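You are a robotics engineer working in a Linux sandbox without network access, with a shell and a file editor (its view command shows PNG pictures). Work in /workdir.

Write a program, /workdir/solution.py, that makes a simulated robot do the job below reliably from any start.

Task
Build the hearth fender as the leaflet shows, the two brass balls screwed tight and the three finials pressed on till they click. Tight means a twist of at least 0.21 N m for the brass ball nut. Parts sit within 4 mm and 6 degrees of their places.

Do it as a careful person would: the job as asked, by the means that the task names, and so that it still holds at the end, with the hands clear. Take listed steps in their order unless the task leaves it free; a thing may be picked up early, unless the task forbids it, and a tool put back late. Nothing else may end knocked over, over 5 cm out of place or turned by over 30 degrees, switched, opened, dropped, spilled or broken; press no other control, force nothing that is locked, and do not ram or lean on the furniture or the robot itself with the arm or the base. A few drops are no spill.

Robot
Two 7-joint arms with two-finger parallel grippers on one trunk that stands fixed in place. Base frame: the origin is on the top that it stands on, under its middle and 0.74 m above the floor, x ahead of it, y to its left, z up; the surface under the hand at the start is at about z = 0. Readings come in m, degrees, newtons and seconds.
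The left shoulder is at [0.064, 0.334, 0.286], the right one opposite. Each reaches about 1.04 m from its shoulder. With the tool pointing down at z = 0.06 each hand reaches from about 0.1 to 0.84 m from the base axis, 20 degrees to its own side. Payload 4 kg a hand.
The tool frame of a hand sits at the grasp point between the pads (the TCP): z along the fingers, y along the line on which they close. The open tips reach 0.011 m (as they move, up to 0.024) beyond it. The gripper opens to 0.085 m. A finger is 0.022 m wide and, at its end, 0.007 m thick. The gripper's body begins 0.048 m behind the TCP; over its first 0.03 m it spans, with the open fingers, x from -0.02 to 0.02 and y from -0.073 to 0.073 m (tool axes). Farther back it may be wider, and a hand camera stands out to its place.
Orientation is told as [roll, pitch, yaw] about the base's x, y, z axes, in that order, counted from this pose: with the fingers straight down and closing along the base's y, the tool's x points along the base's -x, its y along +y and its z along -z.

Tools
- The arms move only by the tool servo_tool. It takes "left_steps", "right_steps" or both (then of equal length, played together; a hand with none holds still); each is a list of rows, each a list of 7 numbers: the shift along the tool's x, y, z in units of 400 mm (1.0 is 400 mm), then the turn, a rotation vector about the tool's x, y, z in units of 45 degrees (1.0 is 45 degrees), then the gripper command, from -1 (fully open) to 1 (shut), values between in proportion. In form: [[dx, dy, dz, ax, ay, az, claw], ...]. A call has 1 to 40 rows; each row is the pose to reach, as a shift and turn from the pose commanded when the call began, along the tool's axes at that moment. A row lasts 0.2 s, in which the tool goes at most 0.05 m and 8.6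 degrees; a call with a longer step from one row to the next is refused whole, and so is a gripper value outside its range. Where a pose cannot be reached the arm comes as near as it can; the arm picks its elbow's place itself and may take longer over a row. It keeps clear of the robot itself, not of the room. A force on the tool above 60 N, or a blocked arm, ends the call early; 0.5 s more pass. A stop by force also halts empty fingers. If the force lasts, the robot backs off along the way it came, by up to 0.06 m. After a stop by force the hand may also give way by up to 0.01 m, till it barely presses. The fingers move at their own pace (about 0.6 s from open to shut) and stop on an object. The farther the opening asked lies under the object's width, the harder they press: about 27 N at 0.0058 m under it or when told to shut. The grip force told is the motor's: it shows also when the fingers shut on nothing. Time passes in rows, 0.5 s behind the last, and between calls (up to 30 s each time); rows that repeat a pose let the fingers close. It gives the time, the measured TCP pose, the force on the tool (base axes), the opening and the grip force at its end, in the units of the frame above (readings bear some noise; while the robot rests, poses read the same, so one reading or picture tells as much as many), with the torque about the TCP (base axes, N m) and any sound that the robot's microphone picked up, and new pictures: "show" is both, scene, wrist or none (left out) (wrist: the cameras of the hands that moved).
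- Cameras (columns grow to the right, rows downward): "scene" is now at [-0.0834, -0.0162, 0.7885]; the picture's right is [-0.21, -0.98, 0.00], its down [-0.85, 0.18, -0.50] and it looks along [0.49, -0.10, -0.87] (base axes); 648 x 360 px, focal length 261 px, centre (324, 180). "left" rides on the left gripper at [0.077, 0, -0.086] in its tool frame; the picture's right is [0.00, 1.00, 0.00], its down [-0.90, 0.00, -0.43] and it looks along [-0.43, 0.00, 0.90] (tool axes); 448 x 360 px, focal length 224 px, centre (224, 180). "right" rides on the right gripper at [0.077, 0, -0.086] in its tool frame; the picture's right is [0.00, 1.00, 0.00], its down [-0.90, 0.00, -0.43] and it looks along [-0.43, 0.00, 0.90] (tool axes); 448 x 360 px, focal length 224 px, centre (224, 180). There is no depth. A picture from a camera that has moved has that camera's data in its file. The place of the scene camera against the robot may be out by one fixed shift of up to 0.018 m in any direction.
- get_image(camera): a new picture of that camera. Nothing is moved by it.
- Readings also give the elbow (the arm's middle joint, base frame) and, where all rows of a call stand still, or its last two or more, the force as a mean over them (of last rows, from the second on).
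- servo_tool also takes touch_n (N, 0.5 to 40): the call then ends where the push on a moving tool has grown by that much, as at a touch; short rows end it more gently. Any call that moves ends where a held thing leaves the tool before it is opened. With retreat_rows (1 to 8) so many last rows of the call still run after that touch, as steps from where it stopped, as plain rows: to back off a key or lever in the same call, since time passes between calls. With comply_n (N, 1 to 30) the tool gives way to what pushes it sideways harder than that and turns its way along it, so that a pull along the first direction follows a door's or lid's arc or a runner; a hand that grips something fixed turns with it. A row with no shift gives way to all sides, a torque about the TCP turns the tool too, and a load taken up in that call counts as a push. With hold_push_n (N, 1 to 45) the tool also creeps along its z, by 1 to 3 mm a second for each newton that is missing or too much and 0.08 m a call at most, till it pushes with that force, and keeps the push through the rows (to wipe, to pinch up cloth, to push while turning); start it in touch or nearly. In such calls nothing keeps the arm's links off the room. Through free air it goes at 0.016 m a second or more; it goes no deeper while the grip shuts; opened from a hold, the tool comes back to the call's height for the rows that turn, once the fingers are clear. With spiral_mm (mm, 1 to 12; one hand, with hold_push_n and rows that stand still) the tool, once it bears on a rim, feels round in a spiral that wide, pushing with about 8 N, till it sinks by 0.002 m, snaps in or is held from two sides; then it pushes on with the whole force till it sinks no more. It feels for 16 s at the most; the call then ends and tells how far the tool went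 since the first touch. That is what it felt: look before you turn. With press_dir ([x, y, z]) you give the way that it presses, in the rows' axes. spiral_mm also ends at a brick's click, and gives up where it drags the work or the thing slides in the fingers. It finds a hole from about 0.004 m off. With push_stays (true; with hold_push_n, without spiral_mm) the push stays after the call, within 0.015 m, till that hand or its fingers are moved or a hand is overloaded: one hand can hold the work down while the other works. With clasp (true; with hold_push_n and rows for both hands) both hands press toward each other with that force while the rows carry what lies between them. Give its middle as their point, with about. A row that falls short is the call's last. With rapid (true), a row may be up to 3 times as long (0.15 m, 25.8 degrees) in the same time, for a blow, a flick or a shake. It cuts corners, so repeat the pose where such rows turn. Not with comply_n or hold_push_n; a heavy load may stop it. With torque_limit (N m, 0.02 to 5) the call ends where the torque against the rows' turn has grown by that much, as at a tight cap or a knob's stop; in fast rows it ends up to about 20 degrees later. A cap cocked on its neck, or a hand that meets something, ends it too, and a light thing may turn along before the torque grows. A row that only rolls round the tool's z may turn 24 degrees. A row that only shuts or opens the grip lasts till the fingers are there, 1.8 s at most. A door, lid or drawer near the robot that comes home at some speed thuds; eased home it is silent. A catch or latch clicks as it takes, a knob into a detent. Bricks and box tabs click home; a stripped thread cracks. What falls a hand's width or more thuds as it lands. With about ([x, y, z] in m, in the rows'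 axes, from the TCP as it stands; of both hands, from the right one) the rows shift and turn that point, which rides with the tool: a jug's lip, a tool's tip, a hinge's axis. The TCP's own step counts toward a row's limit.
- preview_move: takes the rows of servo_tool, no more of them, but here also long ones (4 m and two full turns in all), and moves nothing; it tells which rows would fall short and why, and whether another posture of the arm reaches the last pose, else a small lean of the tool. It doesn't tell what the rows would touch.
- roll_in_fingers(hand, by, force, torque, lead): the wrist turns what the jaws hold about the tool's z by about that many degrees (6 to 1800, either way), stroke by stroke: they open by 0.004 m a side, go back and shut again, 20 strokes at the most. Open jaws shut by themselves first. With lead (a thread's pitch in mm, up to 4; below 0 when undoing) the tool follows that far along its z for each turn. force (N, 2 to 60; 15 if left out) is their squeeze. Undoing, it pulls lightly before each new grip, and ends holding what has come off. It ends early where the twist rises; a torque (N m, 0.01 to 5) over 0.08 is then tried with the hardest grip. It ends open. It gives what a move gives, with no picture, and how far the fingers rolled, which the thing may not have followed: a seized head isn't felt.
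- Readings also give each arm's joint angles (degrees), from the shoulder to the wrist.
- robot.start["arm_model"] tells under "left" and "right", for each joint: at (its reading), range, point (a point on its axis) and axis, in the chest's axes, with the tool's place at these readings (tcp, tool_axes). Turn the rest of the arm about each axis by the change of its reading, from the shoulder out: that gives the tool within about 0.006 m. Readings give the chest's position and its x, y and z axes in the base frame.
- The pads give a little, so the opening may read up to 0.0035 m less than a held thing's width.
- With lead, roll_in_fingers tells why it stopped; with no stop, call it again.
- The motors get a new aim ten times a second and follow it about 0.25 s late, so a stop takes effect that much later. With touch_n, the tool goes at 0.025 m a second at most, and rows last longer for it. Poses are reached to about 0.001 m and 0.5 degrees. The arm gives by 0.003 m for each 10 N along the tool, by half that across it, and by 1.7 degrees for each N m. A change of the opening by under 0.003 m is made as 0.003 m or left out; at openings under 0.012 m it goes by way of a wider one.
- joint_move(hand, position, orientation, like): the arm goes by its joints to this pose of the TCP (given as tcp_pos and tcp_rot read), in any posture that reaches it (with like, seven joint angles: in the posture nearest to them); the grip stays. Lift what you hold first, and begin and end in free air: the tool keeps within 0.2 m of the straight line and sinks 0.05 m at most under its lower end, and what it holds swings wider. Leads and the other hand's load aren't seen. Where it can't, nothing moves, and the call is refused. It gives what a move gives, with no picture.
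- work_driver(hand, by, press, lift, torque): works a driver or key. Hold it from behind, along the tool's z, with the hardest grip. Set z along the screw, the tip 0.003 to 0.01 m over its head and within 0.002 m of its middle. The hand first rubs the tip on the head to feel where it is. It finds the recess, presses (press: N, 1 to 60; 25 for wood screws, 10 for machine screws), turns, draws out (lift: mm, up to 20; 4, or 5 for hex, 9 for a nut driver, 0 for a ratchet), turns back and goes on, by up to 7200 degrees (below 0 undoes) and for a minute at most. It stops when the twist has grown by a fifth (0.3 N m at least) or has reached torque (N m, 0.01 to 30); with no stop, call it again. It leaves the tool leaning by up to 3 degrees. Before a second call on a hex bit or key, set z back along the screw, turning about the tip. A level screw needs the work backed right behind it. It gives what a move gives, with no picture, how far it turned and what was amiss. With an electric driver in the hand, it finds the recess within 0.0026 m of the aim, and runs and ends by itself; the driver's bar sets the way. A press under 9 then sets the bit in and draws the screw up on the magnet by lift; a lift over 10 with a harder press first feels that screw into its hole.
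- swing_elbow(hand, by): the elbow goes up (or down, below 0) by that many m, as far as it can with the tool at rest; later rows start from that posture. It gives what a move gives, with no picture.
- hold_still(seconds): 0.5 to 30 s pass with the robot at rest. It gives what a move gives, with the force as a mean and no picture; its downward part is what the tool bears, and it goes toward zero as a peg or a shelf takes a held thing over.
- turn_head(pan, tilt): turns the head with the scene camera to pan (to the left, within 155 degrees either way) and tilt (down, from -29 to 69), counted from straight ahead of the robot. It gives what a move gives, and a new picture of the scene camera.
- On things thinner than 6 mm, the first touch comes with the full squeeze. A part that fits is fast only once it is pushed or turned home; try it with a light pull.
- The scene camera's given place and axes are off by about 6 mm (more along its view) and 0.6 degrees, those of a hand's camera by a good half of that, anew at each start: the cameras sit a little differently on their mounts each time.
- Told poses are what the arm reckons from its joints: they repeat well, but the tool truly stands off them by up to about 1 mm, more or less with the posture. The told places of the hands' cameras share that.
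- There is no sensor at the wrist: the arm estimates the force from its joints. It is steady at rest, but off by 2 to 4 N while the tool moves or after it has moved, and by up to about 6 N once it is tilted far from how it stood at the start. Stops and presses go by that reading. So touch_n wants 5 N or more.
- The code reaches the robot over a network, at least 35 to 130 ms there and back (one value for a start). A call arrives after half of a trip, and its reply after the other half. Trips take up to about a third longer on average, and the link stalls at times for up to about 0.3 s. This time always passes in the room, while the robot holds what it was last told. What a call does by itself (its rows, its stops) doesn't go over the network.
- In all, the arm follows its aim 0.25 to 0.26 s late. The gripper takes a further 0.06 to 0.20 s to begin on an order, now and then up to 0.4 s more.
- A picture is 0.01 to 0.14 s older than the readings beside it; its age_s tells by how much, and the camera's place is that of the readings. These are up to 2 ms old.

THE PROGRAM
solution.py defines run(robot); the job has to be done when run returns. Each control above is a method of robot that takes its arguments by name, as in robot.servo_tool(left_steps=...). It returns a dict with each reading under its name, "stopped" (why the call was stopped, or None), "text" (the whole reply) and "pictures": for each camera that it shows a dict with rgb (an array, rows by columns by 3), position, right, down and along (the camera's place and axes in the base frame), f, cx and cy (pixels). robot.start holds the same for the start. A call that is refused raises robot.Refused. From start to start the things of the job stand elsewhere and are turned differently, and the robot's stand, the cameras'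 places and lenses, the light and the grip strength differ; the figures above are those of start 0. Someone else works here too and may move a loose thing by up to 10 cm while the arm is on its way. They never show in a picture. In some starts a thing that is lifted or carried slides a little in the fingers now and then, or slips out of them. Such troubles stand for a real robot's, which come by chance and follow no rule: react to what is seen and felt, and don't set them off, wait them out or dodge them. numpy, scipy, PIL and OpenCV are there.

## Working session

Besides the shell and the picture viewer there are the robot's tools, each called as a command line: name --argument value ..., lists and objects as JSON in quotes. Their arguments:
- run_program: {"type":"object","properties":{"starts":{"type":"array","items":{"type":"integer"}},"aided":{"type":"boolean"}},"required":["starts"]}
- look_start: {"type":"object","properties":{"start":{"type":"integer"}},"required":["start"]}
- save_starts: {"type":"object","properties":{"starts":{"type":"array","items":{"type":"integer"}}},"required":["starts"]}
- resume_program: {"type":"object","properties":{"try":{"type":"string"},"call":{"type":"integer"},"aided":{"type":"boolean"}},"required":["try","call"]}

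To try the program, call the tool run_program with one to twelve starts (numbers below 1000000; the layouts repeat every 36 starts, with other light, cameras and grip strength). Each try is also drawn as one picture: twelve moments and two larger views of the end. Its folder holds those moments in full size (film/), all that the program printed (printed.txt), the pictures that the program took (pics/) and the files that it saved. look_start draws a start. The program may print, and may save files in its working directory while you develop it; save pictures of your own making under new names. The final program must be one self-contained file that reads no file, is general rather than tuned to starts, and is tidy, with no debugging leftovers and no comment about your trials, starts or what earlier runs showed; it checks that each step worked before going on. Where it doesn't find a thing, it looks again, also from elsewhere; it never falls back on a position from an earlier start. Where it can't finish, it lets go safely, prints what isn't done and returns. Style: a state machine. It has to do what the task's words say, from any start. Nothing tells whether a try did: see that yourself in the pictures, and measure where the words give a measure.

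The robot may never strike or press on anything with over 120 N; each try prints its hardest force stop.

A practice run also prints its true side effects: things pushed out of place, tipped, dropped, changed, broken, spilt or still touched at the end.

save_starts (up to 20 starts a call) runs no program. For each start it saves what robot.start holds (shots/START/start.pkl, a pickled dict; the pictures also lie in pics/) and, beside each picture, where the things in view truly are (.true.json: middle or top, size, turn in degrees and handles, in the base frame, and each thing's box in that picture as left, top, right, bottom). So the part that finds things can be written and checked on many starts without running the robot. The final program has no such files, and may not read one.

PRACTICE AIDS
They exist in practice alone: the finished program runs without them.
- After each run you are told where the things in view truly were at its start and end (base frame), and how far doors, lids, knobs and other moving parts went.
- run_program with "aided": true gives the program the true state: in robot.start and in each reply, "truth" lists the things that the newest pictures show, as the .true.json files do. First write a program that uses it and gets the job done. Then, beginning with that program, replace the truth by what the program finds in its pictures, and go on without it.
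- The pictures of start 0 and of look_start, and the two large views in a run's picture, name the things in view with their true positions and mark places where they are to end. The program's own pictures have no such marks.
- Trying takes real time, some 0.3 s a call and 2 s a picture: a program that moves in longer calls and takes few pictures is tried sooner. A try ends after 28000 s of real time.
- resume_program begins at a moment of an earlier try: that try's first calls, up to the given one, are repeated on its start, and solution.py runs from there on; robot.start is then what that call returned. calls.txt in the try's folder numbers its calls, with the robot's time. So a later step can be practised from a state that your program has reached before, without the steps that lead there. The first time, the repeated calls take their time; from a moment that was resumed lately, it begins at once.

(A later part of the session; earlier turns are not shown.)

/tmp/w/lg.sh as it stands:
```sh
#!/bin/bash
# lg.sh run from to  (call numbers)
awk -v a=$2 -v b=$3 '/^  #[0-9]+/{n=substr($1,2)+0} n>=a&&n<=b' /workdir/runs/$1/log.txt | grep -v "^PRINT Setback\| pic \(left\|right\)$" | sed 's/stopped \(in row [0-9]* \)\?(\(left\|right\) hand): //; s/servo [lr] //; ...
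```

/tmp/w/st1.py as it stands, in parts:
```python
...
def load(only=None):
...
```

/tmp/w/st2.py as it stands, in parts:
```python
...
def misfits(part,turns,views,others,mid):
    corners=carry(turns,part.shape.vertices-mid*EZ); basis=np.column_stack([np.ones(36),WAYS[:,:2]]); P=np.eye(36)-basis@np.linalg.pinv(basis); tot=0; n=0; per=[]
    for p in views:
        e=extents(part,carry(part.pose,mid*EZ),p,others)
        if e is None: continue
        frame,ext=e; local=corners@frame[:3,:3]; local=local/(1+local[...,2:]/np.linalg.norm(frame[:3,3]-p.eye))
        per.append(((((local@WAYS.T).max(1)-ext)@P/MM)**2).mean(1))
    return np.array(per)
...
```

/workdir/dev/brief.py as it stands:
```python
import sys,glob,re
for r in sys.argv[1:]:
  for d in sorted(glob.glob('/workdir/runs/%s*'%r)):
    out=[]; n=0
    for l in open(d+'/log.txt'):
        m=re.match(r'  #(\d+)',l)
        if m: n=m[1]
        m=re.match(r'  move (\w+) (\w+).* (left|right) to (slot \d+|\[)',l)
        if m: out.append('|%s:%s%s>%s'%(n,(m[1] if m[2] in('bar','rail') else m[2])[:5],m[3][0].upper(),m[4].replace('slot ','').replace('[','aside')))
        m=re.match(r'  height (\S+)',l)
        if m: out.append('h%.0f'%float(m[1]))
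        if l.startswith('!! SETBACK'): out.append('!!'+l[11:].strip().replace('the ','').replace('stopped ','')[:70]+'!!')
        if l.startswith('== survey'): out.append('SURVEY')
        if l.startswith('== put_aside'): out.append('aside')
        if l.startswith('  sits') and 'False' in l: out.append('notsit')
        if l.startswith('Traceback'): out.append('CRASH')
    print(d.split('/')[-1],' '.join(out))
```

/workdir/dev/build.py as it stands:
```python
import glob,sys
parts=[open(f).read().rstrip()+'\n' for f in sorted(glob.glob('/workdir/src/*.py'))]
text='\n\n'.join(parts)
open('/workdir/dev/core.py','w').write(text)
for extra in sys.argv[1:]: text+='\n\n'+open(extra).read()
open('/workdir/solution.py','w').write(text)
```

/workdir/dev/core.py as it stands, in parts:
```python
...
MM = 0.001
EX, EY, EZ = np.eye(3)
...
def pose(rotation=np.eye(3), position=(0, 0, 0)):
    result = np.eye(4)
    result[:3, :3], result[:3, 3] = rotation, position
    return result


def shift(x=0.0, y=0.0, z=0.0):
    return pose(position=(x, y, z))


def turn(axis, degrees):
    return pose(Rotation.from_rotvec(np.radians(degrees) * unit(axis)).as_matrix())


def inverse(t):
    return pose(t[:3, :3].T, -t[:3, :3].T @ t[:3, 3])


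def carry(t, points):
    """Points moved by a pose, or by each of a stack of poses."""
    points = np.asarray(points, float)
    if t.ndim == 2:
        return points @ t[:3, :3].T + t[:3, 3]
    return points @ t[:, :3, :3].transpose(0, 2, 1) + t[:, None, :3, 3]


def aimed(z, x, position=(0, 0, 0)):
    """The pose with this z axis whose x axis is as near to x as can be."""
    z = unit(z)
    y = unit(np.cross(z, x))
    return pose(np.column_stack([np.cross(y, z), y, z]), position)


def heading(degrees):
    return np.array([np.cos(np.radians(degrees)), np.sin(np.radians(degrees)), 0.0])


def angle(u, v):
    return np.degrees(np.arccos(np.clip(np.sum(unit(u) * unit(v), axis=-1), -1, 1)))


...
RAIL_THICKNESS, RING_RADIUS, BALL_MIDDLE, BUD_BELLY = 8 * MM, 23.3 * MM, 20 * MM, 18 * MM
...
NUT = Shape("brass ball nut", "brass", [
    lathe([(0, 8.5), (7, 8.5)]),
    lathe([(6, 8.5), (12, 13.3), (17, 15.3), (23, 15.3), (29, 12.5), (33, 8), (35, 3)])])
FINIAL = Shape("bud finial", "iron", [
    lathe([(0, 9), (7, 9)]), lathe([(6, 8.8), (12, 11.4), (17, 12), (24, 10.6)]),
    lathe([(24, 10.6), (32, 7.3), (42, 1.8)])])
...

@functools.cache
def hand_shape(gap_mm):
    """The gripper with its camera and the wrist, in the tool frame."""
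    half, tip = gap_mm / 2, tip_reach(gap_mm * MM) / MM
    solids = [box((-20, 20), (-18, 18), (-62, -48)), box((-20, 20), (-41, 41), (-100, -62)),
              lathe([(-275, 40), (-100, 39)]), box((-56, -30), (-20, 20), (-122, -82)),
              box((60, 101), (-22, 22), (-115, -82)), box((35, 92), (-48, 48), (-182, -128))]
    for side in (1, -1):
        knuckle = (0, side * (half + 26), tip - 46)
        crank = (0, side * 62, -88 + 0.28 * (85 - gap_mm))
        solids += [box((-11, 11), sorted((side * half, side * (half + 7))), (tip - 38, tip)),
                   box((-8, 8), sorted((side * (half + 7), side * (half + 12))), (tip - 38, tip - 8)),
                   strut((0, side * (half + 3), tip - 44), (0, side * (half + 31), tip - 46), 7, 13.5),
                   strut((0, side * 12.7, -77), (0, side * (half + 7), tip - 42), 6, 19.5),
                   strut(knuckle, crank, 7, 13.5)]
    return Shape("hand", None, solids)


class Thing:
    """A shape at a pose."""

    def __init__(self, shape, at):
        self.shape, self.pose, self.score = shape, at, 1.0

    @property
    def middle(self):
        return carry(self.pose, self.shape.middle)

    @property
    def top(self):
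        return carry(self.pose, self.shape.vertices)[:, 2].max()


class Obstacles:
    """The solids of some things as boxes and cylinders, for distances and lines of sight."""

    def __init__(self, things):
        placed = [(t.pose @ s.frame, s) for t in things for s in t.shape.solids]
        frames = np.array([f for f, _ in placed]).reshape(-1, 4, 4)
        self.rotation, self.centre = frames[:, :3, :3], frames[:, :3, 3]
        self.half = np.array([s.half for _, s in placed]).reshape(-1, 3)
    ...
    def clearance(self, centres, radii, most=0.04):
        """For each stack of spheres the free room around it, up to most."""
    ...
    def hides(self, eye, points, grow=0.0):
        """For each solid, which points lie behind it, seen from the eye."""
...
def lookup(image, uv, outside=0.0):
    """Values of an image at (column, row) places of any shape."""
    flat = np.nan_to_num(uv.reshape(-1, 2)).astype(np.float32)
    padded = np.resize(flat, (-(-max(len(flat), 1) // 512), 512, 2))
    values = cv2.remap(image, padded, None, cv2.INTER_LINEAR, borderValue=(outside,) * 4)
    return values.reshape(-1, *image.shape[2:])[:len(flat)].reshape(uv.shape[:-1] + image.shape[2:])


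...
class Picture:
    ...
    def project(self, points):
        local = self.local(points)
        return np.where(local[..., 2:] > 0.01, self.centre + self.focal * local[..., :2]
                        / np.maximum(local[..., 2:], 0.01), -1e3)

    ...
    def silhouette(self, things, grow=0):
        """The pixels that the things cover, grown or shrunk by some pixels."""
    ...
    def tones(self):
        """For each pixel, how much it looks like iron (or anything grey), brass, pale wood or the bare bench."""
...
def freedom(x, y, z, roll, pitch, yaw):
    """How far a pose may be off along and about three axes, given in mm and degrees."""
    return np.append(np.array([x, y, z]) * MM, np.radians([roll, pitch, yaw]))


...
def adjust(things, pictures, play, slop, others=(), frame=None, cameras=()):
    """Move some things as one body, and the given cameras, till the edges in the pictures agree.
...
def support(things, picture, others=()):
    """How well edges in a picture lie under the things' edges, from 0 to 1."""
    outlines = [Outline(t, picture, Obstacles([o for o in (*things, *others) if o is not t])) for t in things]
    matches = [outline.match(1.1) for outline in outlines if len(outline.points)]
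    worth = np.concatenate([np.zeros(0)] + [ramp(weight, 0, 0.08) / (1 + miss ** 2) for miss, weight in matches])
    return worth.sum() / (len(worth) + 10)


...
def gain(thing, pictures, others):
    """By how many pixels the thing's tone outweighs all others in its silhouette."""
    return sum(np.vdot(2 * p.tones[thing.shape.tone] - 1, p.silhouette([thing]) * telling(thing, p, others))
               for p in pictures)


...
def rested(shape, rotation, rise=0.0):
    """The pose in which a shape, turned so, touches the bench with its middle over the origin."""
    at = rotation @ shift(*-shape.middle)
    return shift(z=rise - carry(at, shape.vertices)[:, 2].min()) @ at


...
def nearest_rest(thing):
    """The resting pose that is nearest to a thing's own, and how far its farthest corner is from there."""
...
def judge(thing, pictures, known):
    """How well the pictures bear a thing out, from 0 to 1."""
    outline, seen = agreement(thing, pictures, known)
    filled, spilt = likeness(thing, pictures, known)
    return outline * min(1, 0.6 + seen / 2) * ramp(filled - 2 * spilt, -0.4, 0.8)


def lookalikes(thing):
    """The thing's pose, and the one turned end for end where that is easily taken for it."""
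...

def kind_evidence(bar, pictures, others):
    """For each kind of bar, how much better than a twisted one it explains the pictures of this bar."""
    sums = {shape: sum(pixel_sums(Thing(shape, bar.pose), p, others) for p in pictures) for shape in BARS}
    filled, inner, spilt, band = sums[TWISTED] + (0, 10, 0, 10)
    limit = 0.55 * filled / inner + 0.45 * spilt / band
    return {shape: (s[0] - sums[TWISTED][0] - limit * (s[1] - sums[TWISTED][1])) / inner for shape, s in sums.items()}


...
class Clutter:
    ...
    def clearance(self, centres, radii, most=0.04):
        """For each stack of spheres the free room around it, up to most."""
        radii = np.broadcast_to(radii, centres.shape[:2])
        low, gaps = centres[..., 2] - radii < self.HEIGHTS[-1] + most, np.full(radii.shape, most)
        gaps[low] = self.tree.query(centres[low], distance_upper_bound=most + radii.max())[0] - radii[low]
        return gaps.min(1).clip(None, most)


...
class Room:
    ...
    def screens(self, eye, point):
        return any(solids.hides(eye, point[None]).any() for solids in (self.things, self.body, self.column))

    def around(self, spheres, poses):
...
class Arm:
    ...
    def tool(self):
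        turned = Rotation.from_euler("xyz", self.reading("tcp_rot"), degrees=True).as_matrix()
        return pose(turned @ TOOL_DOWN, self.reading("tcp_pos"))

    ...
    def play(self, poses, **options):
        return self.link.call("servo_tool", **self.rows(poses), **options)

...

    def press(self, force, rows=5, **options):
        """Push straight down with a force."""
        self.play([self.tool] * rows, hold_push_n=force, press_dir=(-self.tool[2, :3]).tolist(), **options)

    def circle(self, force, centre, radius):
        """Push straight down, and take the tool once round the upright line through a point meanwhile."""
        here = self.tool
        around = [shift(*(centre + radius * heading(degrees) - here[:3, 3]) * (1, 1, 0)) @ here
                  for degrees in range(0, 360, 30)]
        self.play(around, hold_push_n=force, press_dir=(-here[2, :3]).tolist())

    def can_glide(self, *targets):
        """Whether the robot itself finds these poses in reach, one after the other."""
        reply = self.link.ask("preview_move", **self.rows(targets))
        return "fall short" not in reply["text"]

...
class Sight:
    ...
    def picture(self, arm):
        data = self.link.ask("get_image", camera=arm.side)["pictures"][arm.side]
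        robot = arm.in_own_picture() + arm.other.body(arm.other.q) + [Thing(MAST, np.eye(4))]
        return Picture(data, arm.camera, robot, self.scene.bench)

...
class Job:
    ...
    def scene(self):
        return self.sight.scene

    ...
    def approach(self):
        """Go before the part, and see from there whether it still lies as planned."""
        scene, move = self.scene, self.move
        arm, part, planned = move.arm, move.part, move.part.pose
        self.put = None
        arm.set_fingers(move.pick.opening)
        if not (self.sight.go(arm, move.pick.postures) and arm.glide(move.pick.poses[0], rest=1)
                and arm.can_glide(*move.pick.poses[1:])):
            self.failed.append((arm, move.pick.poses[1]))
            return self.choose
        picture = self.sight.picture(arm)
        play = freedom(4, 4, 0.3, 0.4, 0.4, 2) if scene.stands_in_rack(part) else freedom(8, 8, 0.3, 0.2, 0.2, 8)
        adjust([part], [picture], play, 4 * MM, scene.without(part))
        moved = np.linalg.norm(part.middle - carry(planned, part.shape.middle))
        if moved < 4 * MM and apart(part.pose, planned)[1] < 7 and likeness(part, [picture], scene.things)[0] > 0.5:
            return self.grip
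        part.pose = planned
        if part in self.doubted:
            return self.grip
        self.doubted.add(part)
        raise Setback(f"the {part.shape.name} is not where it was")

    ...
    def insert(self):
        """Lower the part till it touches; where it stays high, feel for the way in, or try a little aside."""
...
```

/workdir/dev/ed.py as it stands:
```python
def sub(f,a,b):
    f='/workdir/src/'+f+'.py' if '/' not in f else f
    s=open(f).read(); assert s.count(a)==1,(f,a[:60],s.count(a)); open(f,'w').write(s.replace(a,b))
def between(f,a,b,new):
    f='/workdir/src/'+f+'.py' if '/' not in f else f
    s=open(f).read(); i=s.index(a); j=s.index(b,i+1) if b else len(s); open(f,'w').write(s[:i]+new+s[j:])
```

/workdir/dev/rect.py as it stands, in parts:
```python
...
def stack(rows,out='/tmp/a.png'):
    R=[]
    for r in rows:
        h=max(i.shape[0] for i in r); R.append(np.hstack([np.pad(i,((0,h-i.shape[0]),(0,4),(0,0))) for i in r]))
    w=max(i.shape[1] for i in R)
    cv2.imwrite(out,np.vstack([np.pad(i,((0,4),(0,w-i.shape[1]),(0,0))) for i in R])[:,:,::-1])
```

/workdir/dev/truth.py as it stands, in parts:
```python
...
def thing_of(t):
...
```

```bash
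cd /workdir && python3 dev/brief.py 016 | sed 's/.*\(|[0-9]*:brass[LR]>10\)/\1/; s/is not where it was/moved/g' | grep "nut" | cut -c1-1300; cat > /tmp/w/st3.py <<'EOF'
from st2 import *
errs=[]
for run,part,views,others,tr in load():
    if part.shape is not FINIAL: continue
    T=thing_of(tr); out=[]
    for name,start in(('same',part.pose),('flip',lookalikes(part)[1]),('tip',shift(*part.middle)@turn(np.cross(EZ,part.pose[:3,2]),22)@shift(*-part.middle)@part.pose)):
        t=Thing(FINIAL,start); adjust([t],views,freedom(10,10,1.5,20,20,20),7*MM,others)
        per=misfits(t,pose(t.pose[:3,:3])[None],views,others,BUD_BELLY)
        out.append('%s tilt %3.0f err %3.0f judge %.2f gain %4.0f mis %.2f'%(name,angle(t.pose[:3,2],EZ),angle(t.pose[:3,2],T.pose[:3,2]),judge(t,views,others),gain(t,views,others),np.sqrt(per.mean())))
        errs.append((angle(t.pose[:3,2],EZ),judge(t,views,others),gain(t,views,others),np.sqrt(per.mean()),np.mean([support([t],p,others) for p in views])))
E=np.array(errs).reshape(-1,3,5)
print('tilt same',np.sort(E[:,0,0]).round()); print('tilt tip',np.sort(E[:,2,0]).round())
print('judge same-flip',np.sort(E[:,0,1]-E[:,1,1]).round(2)[:8]); print('gain ratio',np.sort(E[:,0,2]/E[:,1,2]).round(2)[:8]); print('mis flip-same',np.sort(E[:,1,3]-E[:,0,3]).round(2)[:8]); print('support',np.sort(E[:,0,4]-E[:,1,4]).round(2)[:8])
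EOF
cd /tmp/w; python3 st3.py
```

```text
|491:brassR>10 h-0 |526:ballR>11 h6 h0 |555:ballL>aside |585:ballL>12 !!brass ball nut moved!! |599:ballL>12 h8 h4 !!brass ball nut has slipped out!! SURVEY SURVEY SURVEY SURVEY SURVEY
|551:brassR>10 h10 h-0 |665:ballR>11 h7 h-0 |694:ballR>aside !!brass ball nut moved!! |710:ballL>aside |735:ballL>12 h4 h6 !!brass ball nut does not go in!! aside |790:ballL>12 !!brass ball nut has slipped out!! |810:ballL>12 h7 h-0 |843:finiaL>13 h1 h-1 |868:finiaR>14 h-0 h-2 |896:finiaR>15 h-2 h-4 !!hand does not come clear!!
|376:brassL>10 h-1 |406:ballR>11 !!brass ball nut moved!! |422:ballR>11 h7 h-1 |449:ballR>12 h7 h2 |475:finiaL>13 h6 h-5 h1 h-5 !!bud finial has slipped out!! |531:finiaR>13 h1 h-0 |557:finiaL>14 h2 h-0 SURVEY SURVEY SURVEY SURVEY SURVEY
|531:brassL>10 h-1 |565:ballL>11 h6 h-2 |593:ballL>aside |616:ballL>12 h9 h-9 !!brass ball nut has slipped out!! |657:ballL>aside !!brass ball nut moved!! SURVEY SURVEY SURVEY |767:ballL>aside |798:ballL>12 !!brass ball nut moved!! |812:ballL>12 h8 h5 !!brass ball nut has slipped out!! |860:ballL>aside |887:ballL>12 h7 h-1 |913:finiaR>13 h0 h-2 |940:finiaR>14 h0 h-1 |966:finiaL>15 h3 h1
tilt same [86. 87. 87. 88. 88. 88. 89. 89. 89. 89. 89. 89. 89. 89. 89. 89. 89. 89.
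 89. 89. 89. 89. 89. 89. 89. 90. 90. 90. 90. 90. 90. 90. 90. 90. 91. 91.]
tilt tip [87. 88. 88. 88. 88. 88. 88. 89. 89. 89. 89. 89. 89. 89. 89. 89. 89. 89.
 90. 90. 90. 90. 90. 90. 90. 90. 90. 90. 90. 90. 91. 91. 91. 91. 92. 96.]
judge same-flip [0.09 0.12 0.13 0.13 0.13 0.14 0.14 0.15]
gain ratio [1.05 1.06 1.07 1.07 1.08 1.08 1.09 1.09]
mis flip-same [-0.05  0.19  0.55  0.58  0.73  0.75  0.76  0.89]
support [0.09 0.1  0.1  0.1  0.12 0.12 0.12 0.13]
```

```bash
cd /workdir && /tmp/w/lg.sh 016_start42 912 925 200 | grep -v "^    "; echo; /tmp/w/lg.sh 016_start64 490 518 170 | grep -v "^    " | head -36; grep -h "roll_ " runs/016*/log.txt | sed 's/.* g [0-9.]* *//; s/[0-9.]\+/N/g' | sort | uniq -c
```

```text
  load mid [-0.1 0.2 -0.0] rot [-0.0 -0.0 0.1] 
  #914 t2494 [.3179 .1852 .261] [-40.5 -90.0 41.7] F [-1.4 0.5 -0.2] g .0235  
  fender True 0.29 [-0.9 -0.2 0.0] [0.0 0.0 0.3] 
== insert
  #916 t2495 [.3175 .183 .2614] [-63.8 -90.0 65.9] F [-1.1 1.4 -0.2] g .0235  
  #917 t2497 [.3172 .1827 .2342] [-64.4 -90.0 66.4] F [0.2 0.3 0.8] g .0235 T8 
  #918 t2498 [.318 .184 .2316] [-73.0 -90.0 75.0] F [0.1 0.9 -0.1] g .0235 T8 
  #919 t2501 [.3172 .184 .2146] [-152.9 -89.7 154.6] F [0.5 0.0 3.5] g .0235 T8 TOUCH
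  height -1.5
== click
  #920 t2502 [.3179 .184 .2141] [175.9 -89.1 -174.4] F [-1.1 0.0 16.7] g .0235 P18 
  #921 t2504 [.3189 .1845 .212] [166.3 -88.6 -164.8] F [-0.3 -0.7 23.9] g .0235 P26 heard: snap
  height -4.1
== release
  #922 t2506 [.3188 .1845 .2119] [166.6 -88.5 -165.1] F [0.5 -0.9 1.1] g .0403  
  #923 t2507 [.3131 .1831 .2074] [-171.0 -89.1 172.2] F [-0.8 -1.1 2.5] g .0403 T15 TOUCH
!! SETBACK the hand does not come clear
== recover
  #924 t2508 [.3132 .1831 .2074] [-170.7 -89.1 171.8] F [-0.7 0.0 1.2] g .0504  
  #925 t2511 [.2529 .1817 .2065] [-172.2 -89.1 173.3] F [0.7 -0.3 0.5] g .0504 T15 
== look_again

  #490 joint r t1042 [.4849 -.087 .3396] [0.0 11.2 -120.1] F [-0.5 -1.2 2.2] g .0851  
  #492 joint r t1045 [.4654 -.3154 .3406] [-0.2 11.7 -150.1] F [0.2 -1.6 2.1] g .0851  
  #494 joint r t1047 [.2572 -.3171 .3401] [0.3 11.5 -150.0] F [1.2 -1.9 1.5] g .0851  
  #496 joint r t1051 [.1493 -.2615 .363] [-0.3 -6.5 -149.9] F [0.6 -0.2 1.0] g .0851  
  #498 joint r t1067 [.4881 -.153 .1734] [0.0 -18.5 120.1] F [-0.2 0.9 1.7] g .0851  
  #500 joint r t1073 [.4884 -.1101 .1737] [0.2 -18.6 -120.1] F [-1.8 -0.7 0.6] g .0851  
== choose
  move forged ring [.358 -.026 .023] z[0.91 0.43 0.0] 0.98 left to slot 9 cost 0.5 grip [-.023 0.0 -0.0] lean 0 open .036000000000000004
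== approach
  #503 t1080 [.4094 .2167 .8632] [-22.5 78.9 146.4] F [-3.0 0.0 -3.6] g .0361  
  #504 joint r t1083 [.4099 -.2162 .8631] [22.1 78.8 -147.0] F [0.3 -3.5 -0.9] g .0851  
  #505 joint l t1087 [.357 -.0263 .1172] [-0.1 0.2 115.2] F [0.2 -0.1 0.8] g .0361  
  #506 t1088 [.3585 -.026 .1163] [-0.1 -0.3 115.3] F [0.6 -0.3 2.2] g .0361  
  pre forged ring [.358 -.024 .023] z[0.91 0.42 0.0] 0.98 support 0.77 like [0.95 0.0] moved [0.0 2.0 1.8] [0.5 -0.2 0.0]  
== grip
  #509 t1089 [.358 -.0243 .092] [0.0 0.1 114.4] F [0.1 0.1 1.2] g .0361  
  #510 t1092 [.3581 -.0241 .0467] [0.0 0.1 114.4] F [1.9 -0.4 2.0] g .0361 T10 
  #511 t1093 [.3579 -.0241 .0467] [0.0 0.1 114.9] F [1.5 -0.2 2.2] g .0118  
== lift
  #512 t1096 [.3582 -.0243 .1017] [0.0 0.1 114.9] F [2.7 0.0 -1.0] g .0118 T18 
== bring
  #513 joint l t1103 [.2878 .1361 .6033] [18.0 0.1 -130.5] F [1.9 -0.1 -0.2] g .0118  
  #514 joint l t1105 [.4367 .2452 .2893] [0.1 0.0 -103.0] F [0.6 -1.2 -0.3] g .0118  
  #515 t1106 [.4369 .2447 0.29] [0.1 0.0 -103.0] F [0.4 -1.3 -0.3] g .0118  
  put lean 0 cost 0.2
== align
  #518 t1109 [.3657 .3152 .2901] [0.0 0.0 -103.0] F [1.0 -1.8 -0.2] g .0118  
      4 fingers rolled: -N / strokes: N
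      1 fingers rolled: -N / strokes: N / stopped: it has come off its thread and is still held
      1 fingers rolled: -N / strokes: N / stopped: it turns too hard, or the strokes slip, at about N N m
     27 fingers rolled: N / strokes: N
     24 fingers rolled: N / strokes: N / stopped: the jaws are shut, and hold nothing
      9 fingers rolled: N / strokes: N / stopped: the twist at the wrist rose to the torque asked for
      3 heard: thud / fingers rolled: N / strokes: N / stopped: the grip shut on nothing
```

```bash
cd /workdir && python3 - <<'EOF'
import sys; sys.path.insert(0,'dev')
from ed import *
# ---- orientation of nuts and finials
sub('c3_search','''def kind_evidence(bar, pictures, others):''','''@functools.cache
def tumbles(shape):
    """The poses in which a nut or a finial may have come to rest; the first is upright."""
    tilts = range(70, 181, 10) if shape is NUT else (90, 105, 120)
    turns = [turn(EZ, yaw) @ turn(EY, tilt) for tilt in tilts for yaw in range(0, 360, 10)]
    return np.array([rested(shape, rotation) for rotation in (np.eye(4), *turns)])


def blob_misfits(part, poses, picture, others):
    """By how many mm a small part's blob differs in form from its outline in each pose; None if it is not whole."""
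    frame = aimed(part.middle - picture.eye, picture.pose[:3, 0], part.middle)
    steps = np.arange(-100, 101) * 0.35 * MM
    plane = np.stack(np.meshgrid(steps, steps, 0), -1)[:, :, 0]
    uv = picture.project(carry(frame, plane))
    usable = picture.clear * (1 - picture.silhouette([o for o in others if o.shape.tone == part.shape.tone], 2))
    blobs = ndimage.label(ndimage.binary_fill_holes(lookup(picture.tones[part.shape.tone] * usable, uv) > 0.5))[0]
    blob = blobs == blobs[100, 100]
    if (not blobs[100, 100] or lookup(usable, uv[ndimage.binary_dilation(blob, iterations=3)]).min() < 0.5
            or Obstacles(others).hides(picture.eye, carry(frame, plane[blob][::20]), 2 * MM).any()):
        return None
    ways = np.array([heading(degrees) for degrees in range(0, 360, 10)])
    corners = carry(inverse(frame) @ poses, part.shape.vertices)
    corners /= 1 + corners[..., 2:] / np.linalg.norm(part.middle - picture.eye)
    excess = ((corners @ ways.T).max(1) - (plane[blob] @ ways.T).max(0)) / MM
    size_and_place = np.column_stack([np.ones(len(ways)), ways[:, :2]])
    return (excess - excess @ size_and_place @ np.linalg.pinv(size_and_place)).std(1)


def orient(part, views, others):
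    """Find how a nut or a finial is tilted, from views of its sides. Tells the score of that pose."""
    shape, lowest = part.shape, carry(part.pose, part.shape.vertices)[:, 2].min()
    poses = shift(*part.middle[:2], lowest * (lowest > 7 * MM)) @ tumbles(shape)
    misfits = [m for m in (blob_misfits(part, poses, view, others) for view in views) if m is not None]
    if len(misfits) > 1:
        part.pose = poses[(np.mean(misfits, 0) * np.where(np.arange(len(poses)), 1, 0.75)).argmin()]
    elif shape is NUT:
        part.pose = poses[0]
    swing = 0.02 if part.pose[2, 2] > 0.99 else 4 if shape is NUT else 20
    fits = [Thing(shape, start) for start in (lookalikes(part) if shape is FINIAL else [part.pose])]
    for fit in fits:
        adjust([fit], views, freedom(10, 10, 3 if lowest > 7 * MM else 0.1, swing, swing, swing), 7 * MM, others)
        fit.score = judge(fit, views, others)
    best = max(fits, key=lambda fit: fit.score)
    rest, distance = nearest_rest(best)
    part.pose, part.score = rest if distance < 2.5 * MM else best.pose, best.score
    return part.score


def kind_evidence(bar, pictures, others):''')
sub('e_arm','''        return any(solids.hides(eye, point[None]).any() for solids in (self.things, self.body, self.column))
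''','''        return (any(solids.hides(eye, point[None]).any() for solids in (self.things, self.body, self.column))
                or self.scene.clutter.clearance(np.linspace(point, eye, 20)[None], 0.008)[0] < 0)
''')
between('e_arm','    def circle(','    def can_glide(','''    def rub(self, force, places):
        """Push straight down with a force, and take the tool over some places meanwhile."""
        here = self.tool
        self.play([shift(*(place - here[:3, 3]) * (1, 1, 0)) @ here for place in places],
                  hold_push_n=force, press_dir=(-here[2, :3]).tolist())

''')
sub('e_arm','''    def press(self, force, rows=5, **options):
        """Push straight down with a force."""
        self.play([self.tool] * rows, hold_push_n=force, press_dir=(-self.tool[2, :3]).tolist(), **options)

    def rub(self, force, places):
        """Push straight down with a force, and take the tool over some places meanwhile."""
        here = self.tool
        self.play([shift(*(place - here[:3, 3]) * (1, 1, 0)) @ here for place in places],
                  hold_push_n=force, press_dir=(-here[2, :3]).tolist())
''','''    def rub(self, force, shifts, **options):
        """Push straight down with a force, and shift the tool sideways by each of some vectors meanwhile."""
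        here = self.tool
        self.play([shift(*way[:2]) @ here for way in shifts], hold_push_n=force, press_dir=(-here[2, :3]).tolist(), **options)

    def press(self, force, rows=5, **options):
        self.rub(force, np.zeros((rows, 3)), **options)
''')
EOF
python3 dev/build.py; cat > /tmp/w/st4.py <<'EOF'
from st1 import *
rng=np.random.default_rng(0)
for run,part,views,others,tr in load():
    T=thing_of(tr); ok=np.linalg.norm(T.middle-part.middle)<0.012
    if part.shape is FINIAL and rng.random()<0.5: part.pose=lookalikes(part)[1]
    t0=time.time(); n=sum(blob_misfits(part,tumbles(part.shape)[:1],v,others) is not None for v in views); s=orient(part,views,others)
    e=angle(part.pose[:3,2],T.pose[:3,2]); d=np.linalg.norm(part.middle-T.middle)/MM*ok
    if e>3 or d>2.2 or s<0.85 or n<3: print(run,part.shape.name,n,'score %.2f err %.0f d %.1f %.1fs'%(s,e,d,time.time()-t0))
import nut1
for run,xyz,views,others in nut1.load():
    nut=Thing(NUT,shift(*xyz[:2])); s=orient(nut,views,others); print(run,len(views),'%.2f'%s,nut.pose[:3,2].round(2),'%.0f'%angle(nut.pose[:3,2],EZ))
EOF
cd /tmp/w; python3 st4.py
```

```text
101 brass ball nut 2 score 0.98 err 0 d 0.7 0.2s
105 bud finial 3 score 0.92 err 3 d 1.4 0.3s
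72 brass ball nut 2 score 0.94 err 0 d 0.0 0.2s
86 brass ball nut 1 score 0.88 err 0 d 1.3 0.2s
88 bud finial 2 score 0.93 err 0 d 1.0 0.3s
41 2 0.97 [-0.29  0.95  0.15] 81
41 3 0.98 [-0.23  0.97 -0.01] 91
64 2 0.98 [-0.73 -0.68  0.03] 88
64 2 0.84 [-0.46  0.44 -0.77] 141
64 3 0.93 [-0.47  0.4  -0.79] 142
42 3 0.89 [-0.  0.  1.] 0
42 2 0.98 [0.45 0.82 0.34] 70
42 2 0.99 [-0.  0.  1.] 0
42 3 0.99 [0. 0. 1.] 0
```

```bash
cd /workdir && wc -l src/*.py && cat src/h_job.py
```

```text
    96 src/a_geometry.py
   218 src/b1_shapes.py
    94 src/b2_kinematics.py
   137 src/c1_pictures.py
   228 src/c2_fitting.py
   416 src/c3_search.py
   127 src/d_scene.py
   244 src/e_arm.py
   298 src/f_plans.py
   218 src/g_sight.py
   383 src/h_job.py
  2459 total
# ----------------------------------------------------------------------------- the state machine

MOST_SETBACKS, MOST_STATES = 30, 1000
RESTS_AT = {NUT: 7.5 * MM, FINIAL: 2 * MM}      # over its seat, before it is turned or pressed
# A part that has slid in the fingers seems to stay high; up to so many mm it can only be down all the same.
SLIDE = {POST: 22, TWISTED: 22, KNUCKLED: 22, CHANNEL: 12, BRASS: 9, RING: 16, NUT: 3.2, FINIAL: 4.5}
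# Tries aside: steps across the line on which the fingers close and along it, and degrees of turn.
PECKS = np.array([(0, 0, 0), (1, 0, 0), (-1, 0, 0), (2, 0, 0), (-2, 0, 0), (0, 1, 0), (0, -1, 0),
                  (0, 0, 0.5), (0, 0, -0.5)])
TWIST, PITCH_MM = 0.4, 1.25


class Job:
    """Each state does one thing, checks it, and returns the state that comes next."""

    def __init__(self, robot):
        self.link = Link(robot)
        left, right = self.arms = Arm(self.link, "left"), Arm(self.link, "right")
        left.other, right.other = right, left
        self.sight = Sight(self.link, self.arms)
        self.move = self.put = self.twin = None
        self.failed = []            # reaches that did not work: (arm, tool pose)
        self.doubted = set()        # things that have just had a second look
        self.suspects = []          # places where something has gone wrong
        self.fruitless = 0          # surveys since the last part went in

    @property
    def scene(self):
        return self.sight.scene

    def run(self):
        state, setbacks = self.begin, 0
        for _ in range(MOST_STATES):
            try:
                state = state()
            except (Setback, self.link.refused) as setback:
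                print(f"Setback: {setback}")
                setbacks += 1
                state = self.recover if self.sight.calibrated else self.begin
            if state is None or setbacks > MOST_SETBACKS:
                break
        self.finish()

    # ---- finding things and choosing a move

    def begin(self):
        for arm in self.arms:
            self.sight.park(arm)
        self.sight.find_bench()
        return self.survey

    def survey(self):
        self.fruitless += 1
        if self.fruitless > 4:
            return None
        self.failed.clear()
        self.sight.survey()
        if not self.sight.calibrated:
            return self.survey
        x, y, _ = self.scene.base.middle
        self.link.call("turn_head", pan=float(np.degrees(np.arctan2(y, x + 0.1))), tilt=60)
        return self.choose

    def choose(self):
        """Find the next move of the leaflet's first unfinished step."""
        scene = self.scene
        open_slots = [slot for slot in scene.slots if slot.part is None]
        if not open_slots:
            return None
        slots = [slot for slot in open_slots if slot.step == open_slots[0].step]
        if scene.loose(slots[0].shape):
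            for margin in (3 * MM, 0.5 * MM):
                self.move = next(self.moves(slots, margin), None)
                if self.move:
                    return self.approach
        return self.survey

    def moves(self, slots, margin):
        """Moves that bring the job on: straight into a slot, to a better grip, or clearing the way."""
        scene = self.scene

        def planner(part):
            return Planner(scene, self.arms, part, self.failed, margin)

        def out_of_the_way(parts):
            return filter(None, (planner(part).by_regrip(None) for part in parts if not scene.stands_in_rack(part)))

        for slot in slots:
            yield from out_of_the_way(blockers(Thing(slot.shape, scene.seat(slot)), slot.rise, scene.loose(), None))
            planners = [planner(part) for part in scene.loose(slot.shape)]
            free = [p for p in planners if not blockers(p.part, 0.05, scene.loose(), p.part)]
            yield from sorted(filter(None, (p.direct(slot) for p in free)), key=lambda move: move.cost)
            yield from filter(None, (p.by_regrip(slot) for p in free))
        for part in scene.loose(*(slot.shape for slot in slots)):
            gaps = {other: gap(other, [part]) for other in scene.loose() if other is not part}
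            yield from out_of_the_way(sorted((other for other in gaps if gaps[other] < 0.035), key=gaps.get))

    # ---- taking a part

    def approach(self):
        """Go before the part, and see from there whether it still lies as planned."""
        scene, move = self.scene, self.move
        arm, part, planned = move.arm, move.part, move.part.pose
        self.put = None
        arm.set_fingers(move.pick.opening)
        if not (self.sight.go(arm, move.pick.postures) and arm.glide(move.pick.poses[0], rest=1)
                and arm.can_glide(*move.pick.poses[1:])):
            self.failed.append((arm, move.pick.poses[1]))
            return self.choose
        picture = self.sight.picture(arm)
        play = freedom(4, 4, 0.3, 0.4, 0.4, 2) if scene.stands_in_rack(part) else freedom(8, 8, 0.3, 0.2, 0.2, 8)
        adjust([part], [picture], play, 4 * MM, scene.without(part))
        moved = np.linalg.norm(part.middle - carry(planned, part.shape.middle))
        if moved < 4 * MM and apart(part.pose, planned)[1] < 7 and likeness(part, [picture], scene.things)[0] > 0.5:
            return self.grip
        part.pose = planned
        if part in self.doubted:
            return self.grip
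        self.doubted.add(part)
        raise Setback(f"the {part.shape.name} is not where it was")

    def grip(self):
        move = self.move
        arm, part, width = move.arm, move.part, move.hold.width
        tool = off_the_bench(part.pose @ move.grip, width)
        self.doubted.discard(part)
        arm.glide(tool @ shift(z=-0.045))
        arm.glide(tool, 0.005, rest=1, touch_n=10)
        if apart(arm.tool, tool)[0] > 3 * MM:
            self.failed.append((arm, tool))
            raise Setback(f"the fingers met something at the {part.shape.name}")
        if apart(arm.tool, tool)[0] > 0.7 * MM:
            arm.glide(tool, rest=1)
        offset = (inverse(arm.tool) @ tool)[:3, 3] * (1, 0, 1)
        arm.set_fingers(0)
        if not move.is_held:
            raise Setback(f"the fingers did not shut on the {part.shape.name}")
        arm.load = Thing(part.shape, shift(*offset) @ inverse(tool) @ part.pose)
        self.scene.things.remove(part)
        return self.lift

    def lift(self):
        move, arm = self.move, self.move.arm
        rise = move.pick.poses[2][2, 3] - move.pick.poses[1][2, 3]
        came_free = arm.glide(shift(z=rise) @ arm.tool, 0.005, rest=1, touch_n=18)
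        self.check_grip()
        if not came_free:
            raise Setback(f"the {move.part.shape.name} does not come free")
        return self.bring

    def check_grip(self):
        if not self.move.is_held:
            raise Setback(f"the {self.move.part.shape.name} has slipped out")

    # ---- putting it in its place

    def bring(self):
        """Take the part over its goal, planning for the way in which it really sits in the fingers."""
        move, arm = self.move, self.move.arm
        for margin in (3 * MM, 0.5 * MM):
            planner = Planner(self.scene, [arm], arm.held, self.failed, margin)
            station = planner.seat(move.slot) if move.slot else planner.station(move.goal, False)
            found = station.leaving(arm, inverse(arm.load.pose), move.hold.width, 8)
            if found:
                break
        else:
            return self.put_aside
        _, self.put, self.twin = found
        move.goal = station.pose
        arrived = self.sight.go(arm, self.put.postures) and arm.glide(self.put.poses[0], rest=1)
        self.check_grip()
        if not (arrived and arm.can_glide(*self.put.poses[1:])):
            self.failed.append((arm, self.put.poses[1]))
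            return self.bring
        return self.align if move.slot else self.set_down

    def put_aside(self):
        """Choose a free place for the part in the fingers; best it stands or lies there as it did before."""
        move, arm = self.move, self.move.arm
        planner = Planner(self.scene, [arm], arm.held, self.failed, MM)
        places = itertools.chain.from_iterable(planner.resting_places(any_way=True))
        for at in sorted(places, key=lambda at: abs(at[2, 2] - move.part.pose[2, 2]) > 0.5):
            if planner.station(at, False).leaving(arm, inverse(arm.load.pose), move.hold.width, 8):
                move.goal, move.slot, move.tries = at, None, 0
                return self.bring
        return None

    def over(self, height, peck=(0, 0, 0)):
        """The tool pose that holds the part so high over its goal."""
        move = self.move
        goal = self.scene.seat(move.slot) if move.slot else move.goal
        closing = unit(self.put.poses[1][:3, 1] * (1, 1, 0))
        aside = (peck[0] * np.cross(closing, EZ) + peck[1] * closing) * (1 if move.part.shape in (*RAILS, RING) else 3) * MM
        nudged = shift(*goal[:3, 3] + aside + height * EZ) @ turn(EZ, peck[2]) @ pose(goal[:3, :3])
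        return nudged @ self.twin @ inverse(move.arm.load.pose)

    def height(self):
        """How far the part is over its goal."""
        return self.move.arm.tool[2, 3] - self.over(0)[2, 3]

    def look_at_load(self):
        """See how the part sits in the fingers, and come back over the goal. Tells whether the plan still holds."""
        arm, planned, height = self.move.arm, self.over(0), self.height()
        self.sight.watch_load(arm)
        self.check_grip()
        return np.less(apart(planned, self.over(0)), (0.02, 8)).all() and arm.glide(self.over(height), rest=1)

    def look_at_fender(self):
        """Fit the fender under the part in the fingers. Tells whether the plan still holds."""
        scene, arm, planned = self.scene, self.move.arm, self.over(0)
        guides = [scene.base] if self.move.slot.shape in BARS else scene.mounted
        if not self.sight.watch_fender(arm, self.sight.picture(arm), guides) and scene.base not in self.doubted:
            self.doubted.add(scene.base)
            raise Setback("the fender is not where it was")
        return np.less(apart(planned, self.over(0)), (0.01, 8)).all()

    def align(self):
        slot, arm = self.move.slot, self.move.arm
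        self.link.sounds = ""
        if not (self.look_at_load() and self.look_at_fender()):
            return self.bring
        if slot.rise - slot.entry > 0.05:
            arm.glide(self.over(slot.rise))
            came_down = arm.glide(self.over(slot.entry + 0.015), rest=1, touch_n=10)
            self.check_grip()
            if not (came_down and self.look_at_fender()):
                return self.withdraw
        return self.insert

    def insert(self):
        """Lower the part till it touches; where it stays high, feel for the way in, or try a little aside."""
        move, arm, shape = self.move, self.move.arm, self.move.part.shape
        rest, most = RESTS_AT.get(shape, 0), RESTS_AT.get(shape, 0) + SLIDE[shape] * MM
        for attempt, peck in enumerate(PECKS[:3 if shape in ROUND else 7 if shape in BARS else None]):
            if attempt:
                arm.glide(shift(z=max(move.entry - self.height(), 0) + 6 * MM) @ arm.tool, 0.005, rest=1, touch_n=15)
            arm.glide(self.over(self.height(), peck))
            if arm.glide(self.over(min(self.height(), move.entry + 3 * MM), peck), 0.004, rest=1, touch_n=8):
                if arm.glide(self.over(move.entry + MM, peck), touch_n=8):
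                    arm.glide(self.over(rest - 9 * MM, peck), 0.003, touch_n=8)
            if rest + 3 * MM < self.height() < move.entry - 4 * MM:
                arm.press(14)
            if self.height() > most and shape in RESTS_AT:
                arm.press(10, 3, spiral_mm=4)
            self.check_grip()
            if rest - 7 * MM < self.height() < most:
                return {NUT: self.screw, FINIAL: self.click}.get(shape, self.release)
        return self.withdraw

    def rise(self):
        """Take the part straight up, clear of its goal. Tells whether it came free."""
        arm = self.move.arm
        way = self.put.poses[0][2, 3] - arm.tool[2, 3] if self.put else 0.03
        return way < 0.01 or arm.glide(shift(z=way) @ arm.tool, 0.005, touch_n=15)

    def withdraw(self):
        """Go up again, and look anew for another try."""
        move, arm = self.move, self.move.arm
        came_free = self.rise()
        self.check_grip()
        move.tries += 1
        if move.tries > 1 or not came_free:
            self.failed.append((arm, self.put.poses[1]))
            raise Setback(f"the {move.part.shape.name} does not go in")
        return self.bring

    def roll(self, degrees):
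        """Turn the nut in the fingers. Tells whether the twist has risen to what is asked."""
        torque, lead = (TWIST, PITCH_MM) if degrees > 0 else (1.5 * TWIST, -PITCH_MM)
        reply = self.link.call("roll_in_fingers", hand=self.move.arm.side, by=degrees, force=30, torque=torque, lead=lead)
        return "torque asked" in reply["text"]

    def screw(self):
        """Turn the nut down till it is tight on the rail."""
        start = self.height()
        for _ in range(8):
            if self.roll(1080):
                return self.release if self.height() < max(3 * MM, start - 5.5 * MM) else self.unscrew
            if self.height() < start - 13 * MM:
                break
        return self.unscrew

    def unscrew(self):
        """Take off a nut that has seized on its way, or has not taken the thread."""
        for _ in range(5):
            self.roll(-1080)
            if self.move.is_held:
                break
        self.move.arm.set_fingers(0)
        self.move.tries += 1
        return self.withdraw

    def click(self):
        """Press the finial on, harder and harder till it clicks."""
        for force in (18, 26, 34, 42):
            self.move.arm.press(force, 6)
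            if "snap" in self.link.sounds or "click" in self.link.sounds:
                return self.release
        is_fast = not self.move.arm.glide(shift(z=0.012) @ self.move.arm.tool, 0.001, touch_n=8)
        return self.release if is_fast else self.withdraw

    def set_down(self):
        if not self.look_at_load():
            return self.bring
        if self.move.entry:
            return self.insert
        self.move.arm.glide(self.over(-0.5 * MM), 0.004, rest=1, touch_n=7)
        self.check_grip()
        return self.release

    def release(self):
        scene, move, arm = self.scene, self.move, self.move.arm
        move.part.pose = move.goal @ self.twin
        arm.set_fingers(max(self.put.opening, arm.gap))
        arm.load = None
        if move.slot:
            scene.mount(move.slot, move.part)
        else:
            scene.things.append(move.part)
        if not arm.glide(shift(z=8 * MM) @ arm.tool @ shift(z=-APPROACH), 0.01, rest=1, touch_n=15):
            raise Setback("the hand does not come clear")
        return self.count if move.slot and move.slot.shape in RESTS_AT else self.verify

    def verify(self):
        """See that the part has stayed where it was let go."""
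        scene, move = self.scene, self.move
        part, pictures = move.part, [self.sight.picture(move.arm)]
        pictures += self.sight.views([move.arm], part.middle, 1, taken=pictures)
        if not move.slot:
            if examine(part, pictures, scene.things) < SURE:
                self.suspects.append(part.middle)
            return self.look_again
        if not (scene.sits(move.slot, pictures) or self.sight.check_slot(move.slot)):
            raise Setback(f"the {part.shape.name} does not sit in its place")
        return self.count

    def count(self):
        print(f"Step {self.move.slot.step}: a {self.move.part.shape.name} is in place")
        self.fruitless = 0
        self.failed.clear()
        self.doubted.clear()
        return self.choose

    # ---- when things go wrong

    def recover(self):
        """Get the hand clear, and have it set aside what it still holds."""
        for arm in self.sight.out:
            place = arm.tool[:3, 3]
            self.suspects = [p for p in self.suspects if np.hypot(*(p - place)[:2]) > 0.1] + [place]
            if arm.load and self.move.is_held and self.rise():
                return self.put_aside
            arm.load = None
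            arm.set_fingers(arm.gap + 0.01)
            if place[2] < 0.3:
                arm.glide(arm.tool @ shift(z=-0.06), touch_n=15)
        return self.look_again

    def look_again(self):
        """Bring the scene up to date where something has gone wrong."""
        while self.suspects:
            self.sight.look_around(self.suspects.pop())
        return self.choose

    def finish(self):
        """Lay down what a hand still holds, take the arms away, and tell what is left undone."""
        for arm in self.arms:
            try:
                if arm.load:
                    arm.glide(shift(z=-arm.tool[2, 3]) @ arm.tool, 0.005, touch_n=8)
                    arm.set_fingers(arm.gap + 0.012)
                    arm.load = None
                    arm.glide(arm.tool @ shift(z=-APPROACH), touch_n=15)
                self.sight.park(arm)
            except (Setback, self.link.refused) as setback:
                print(f"Setback: {setback}")
        undone = [slot for slot in (self.scene.slots if self.scene else fender_slots()) if slot.part is None]
        print("Not done: " + ", ".join(f"{slot.shape.name} (step {slot.step})" for slot in undone) if undone
              else "The fender is built.")


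def run(robot):
    Job(robot).run()
```

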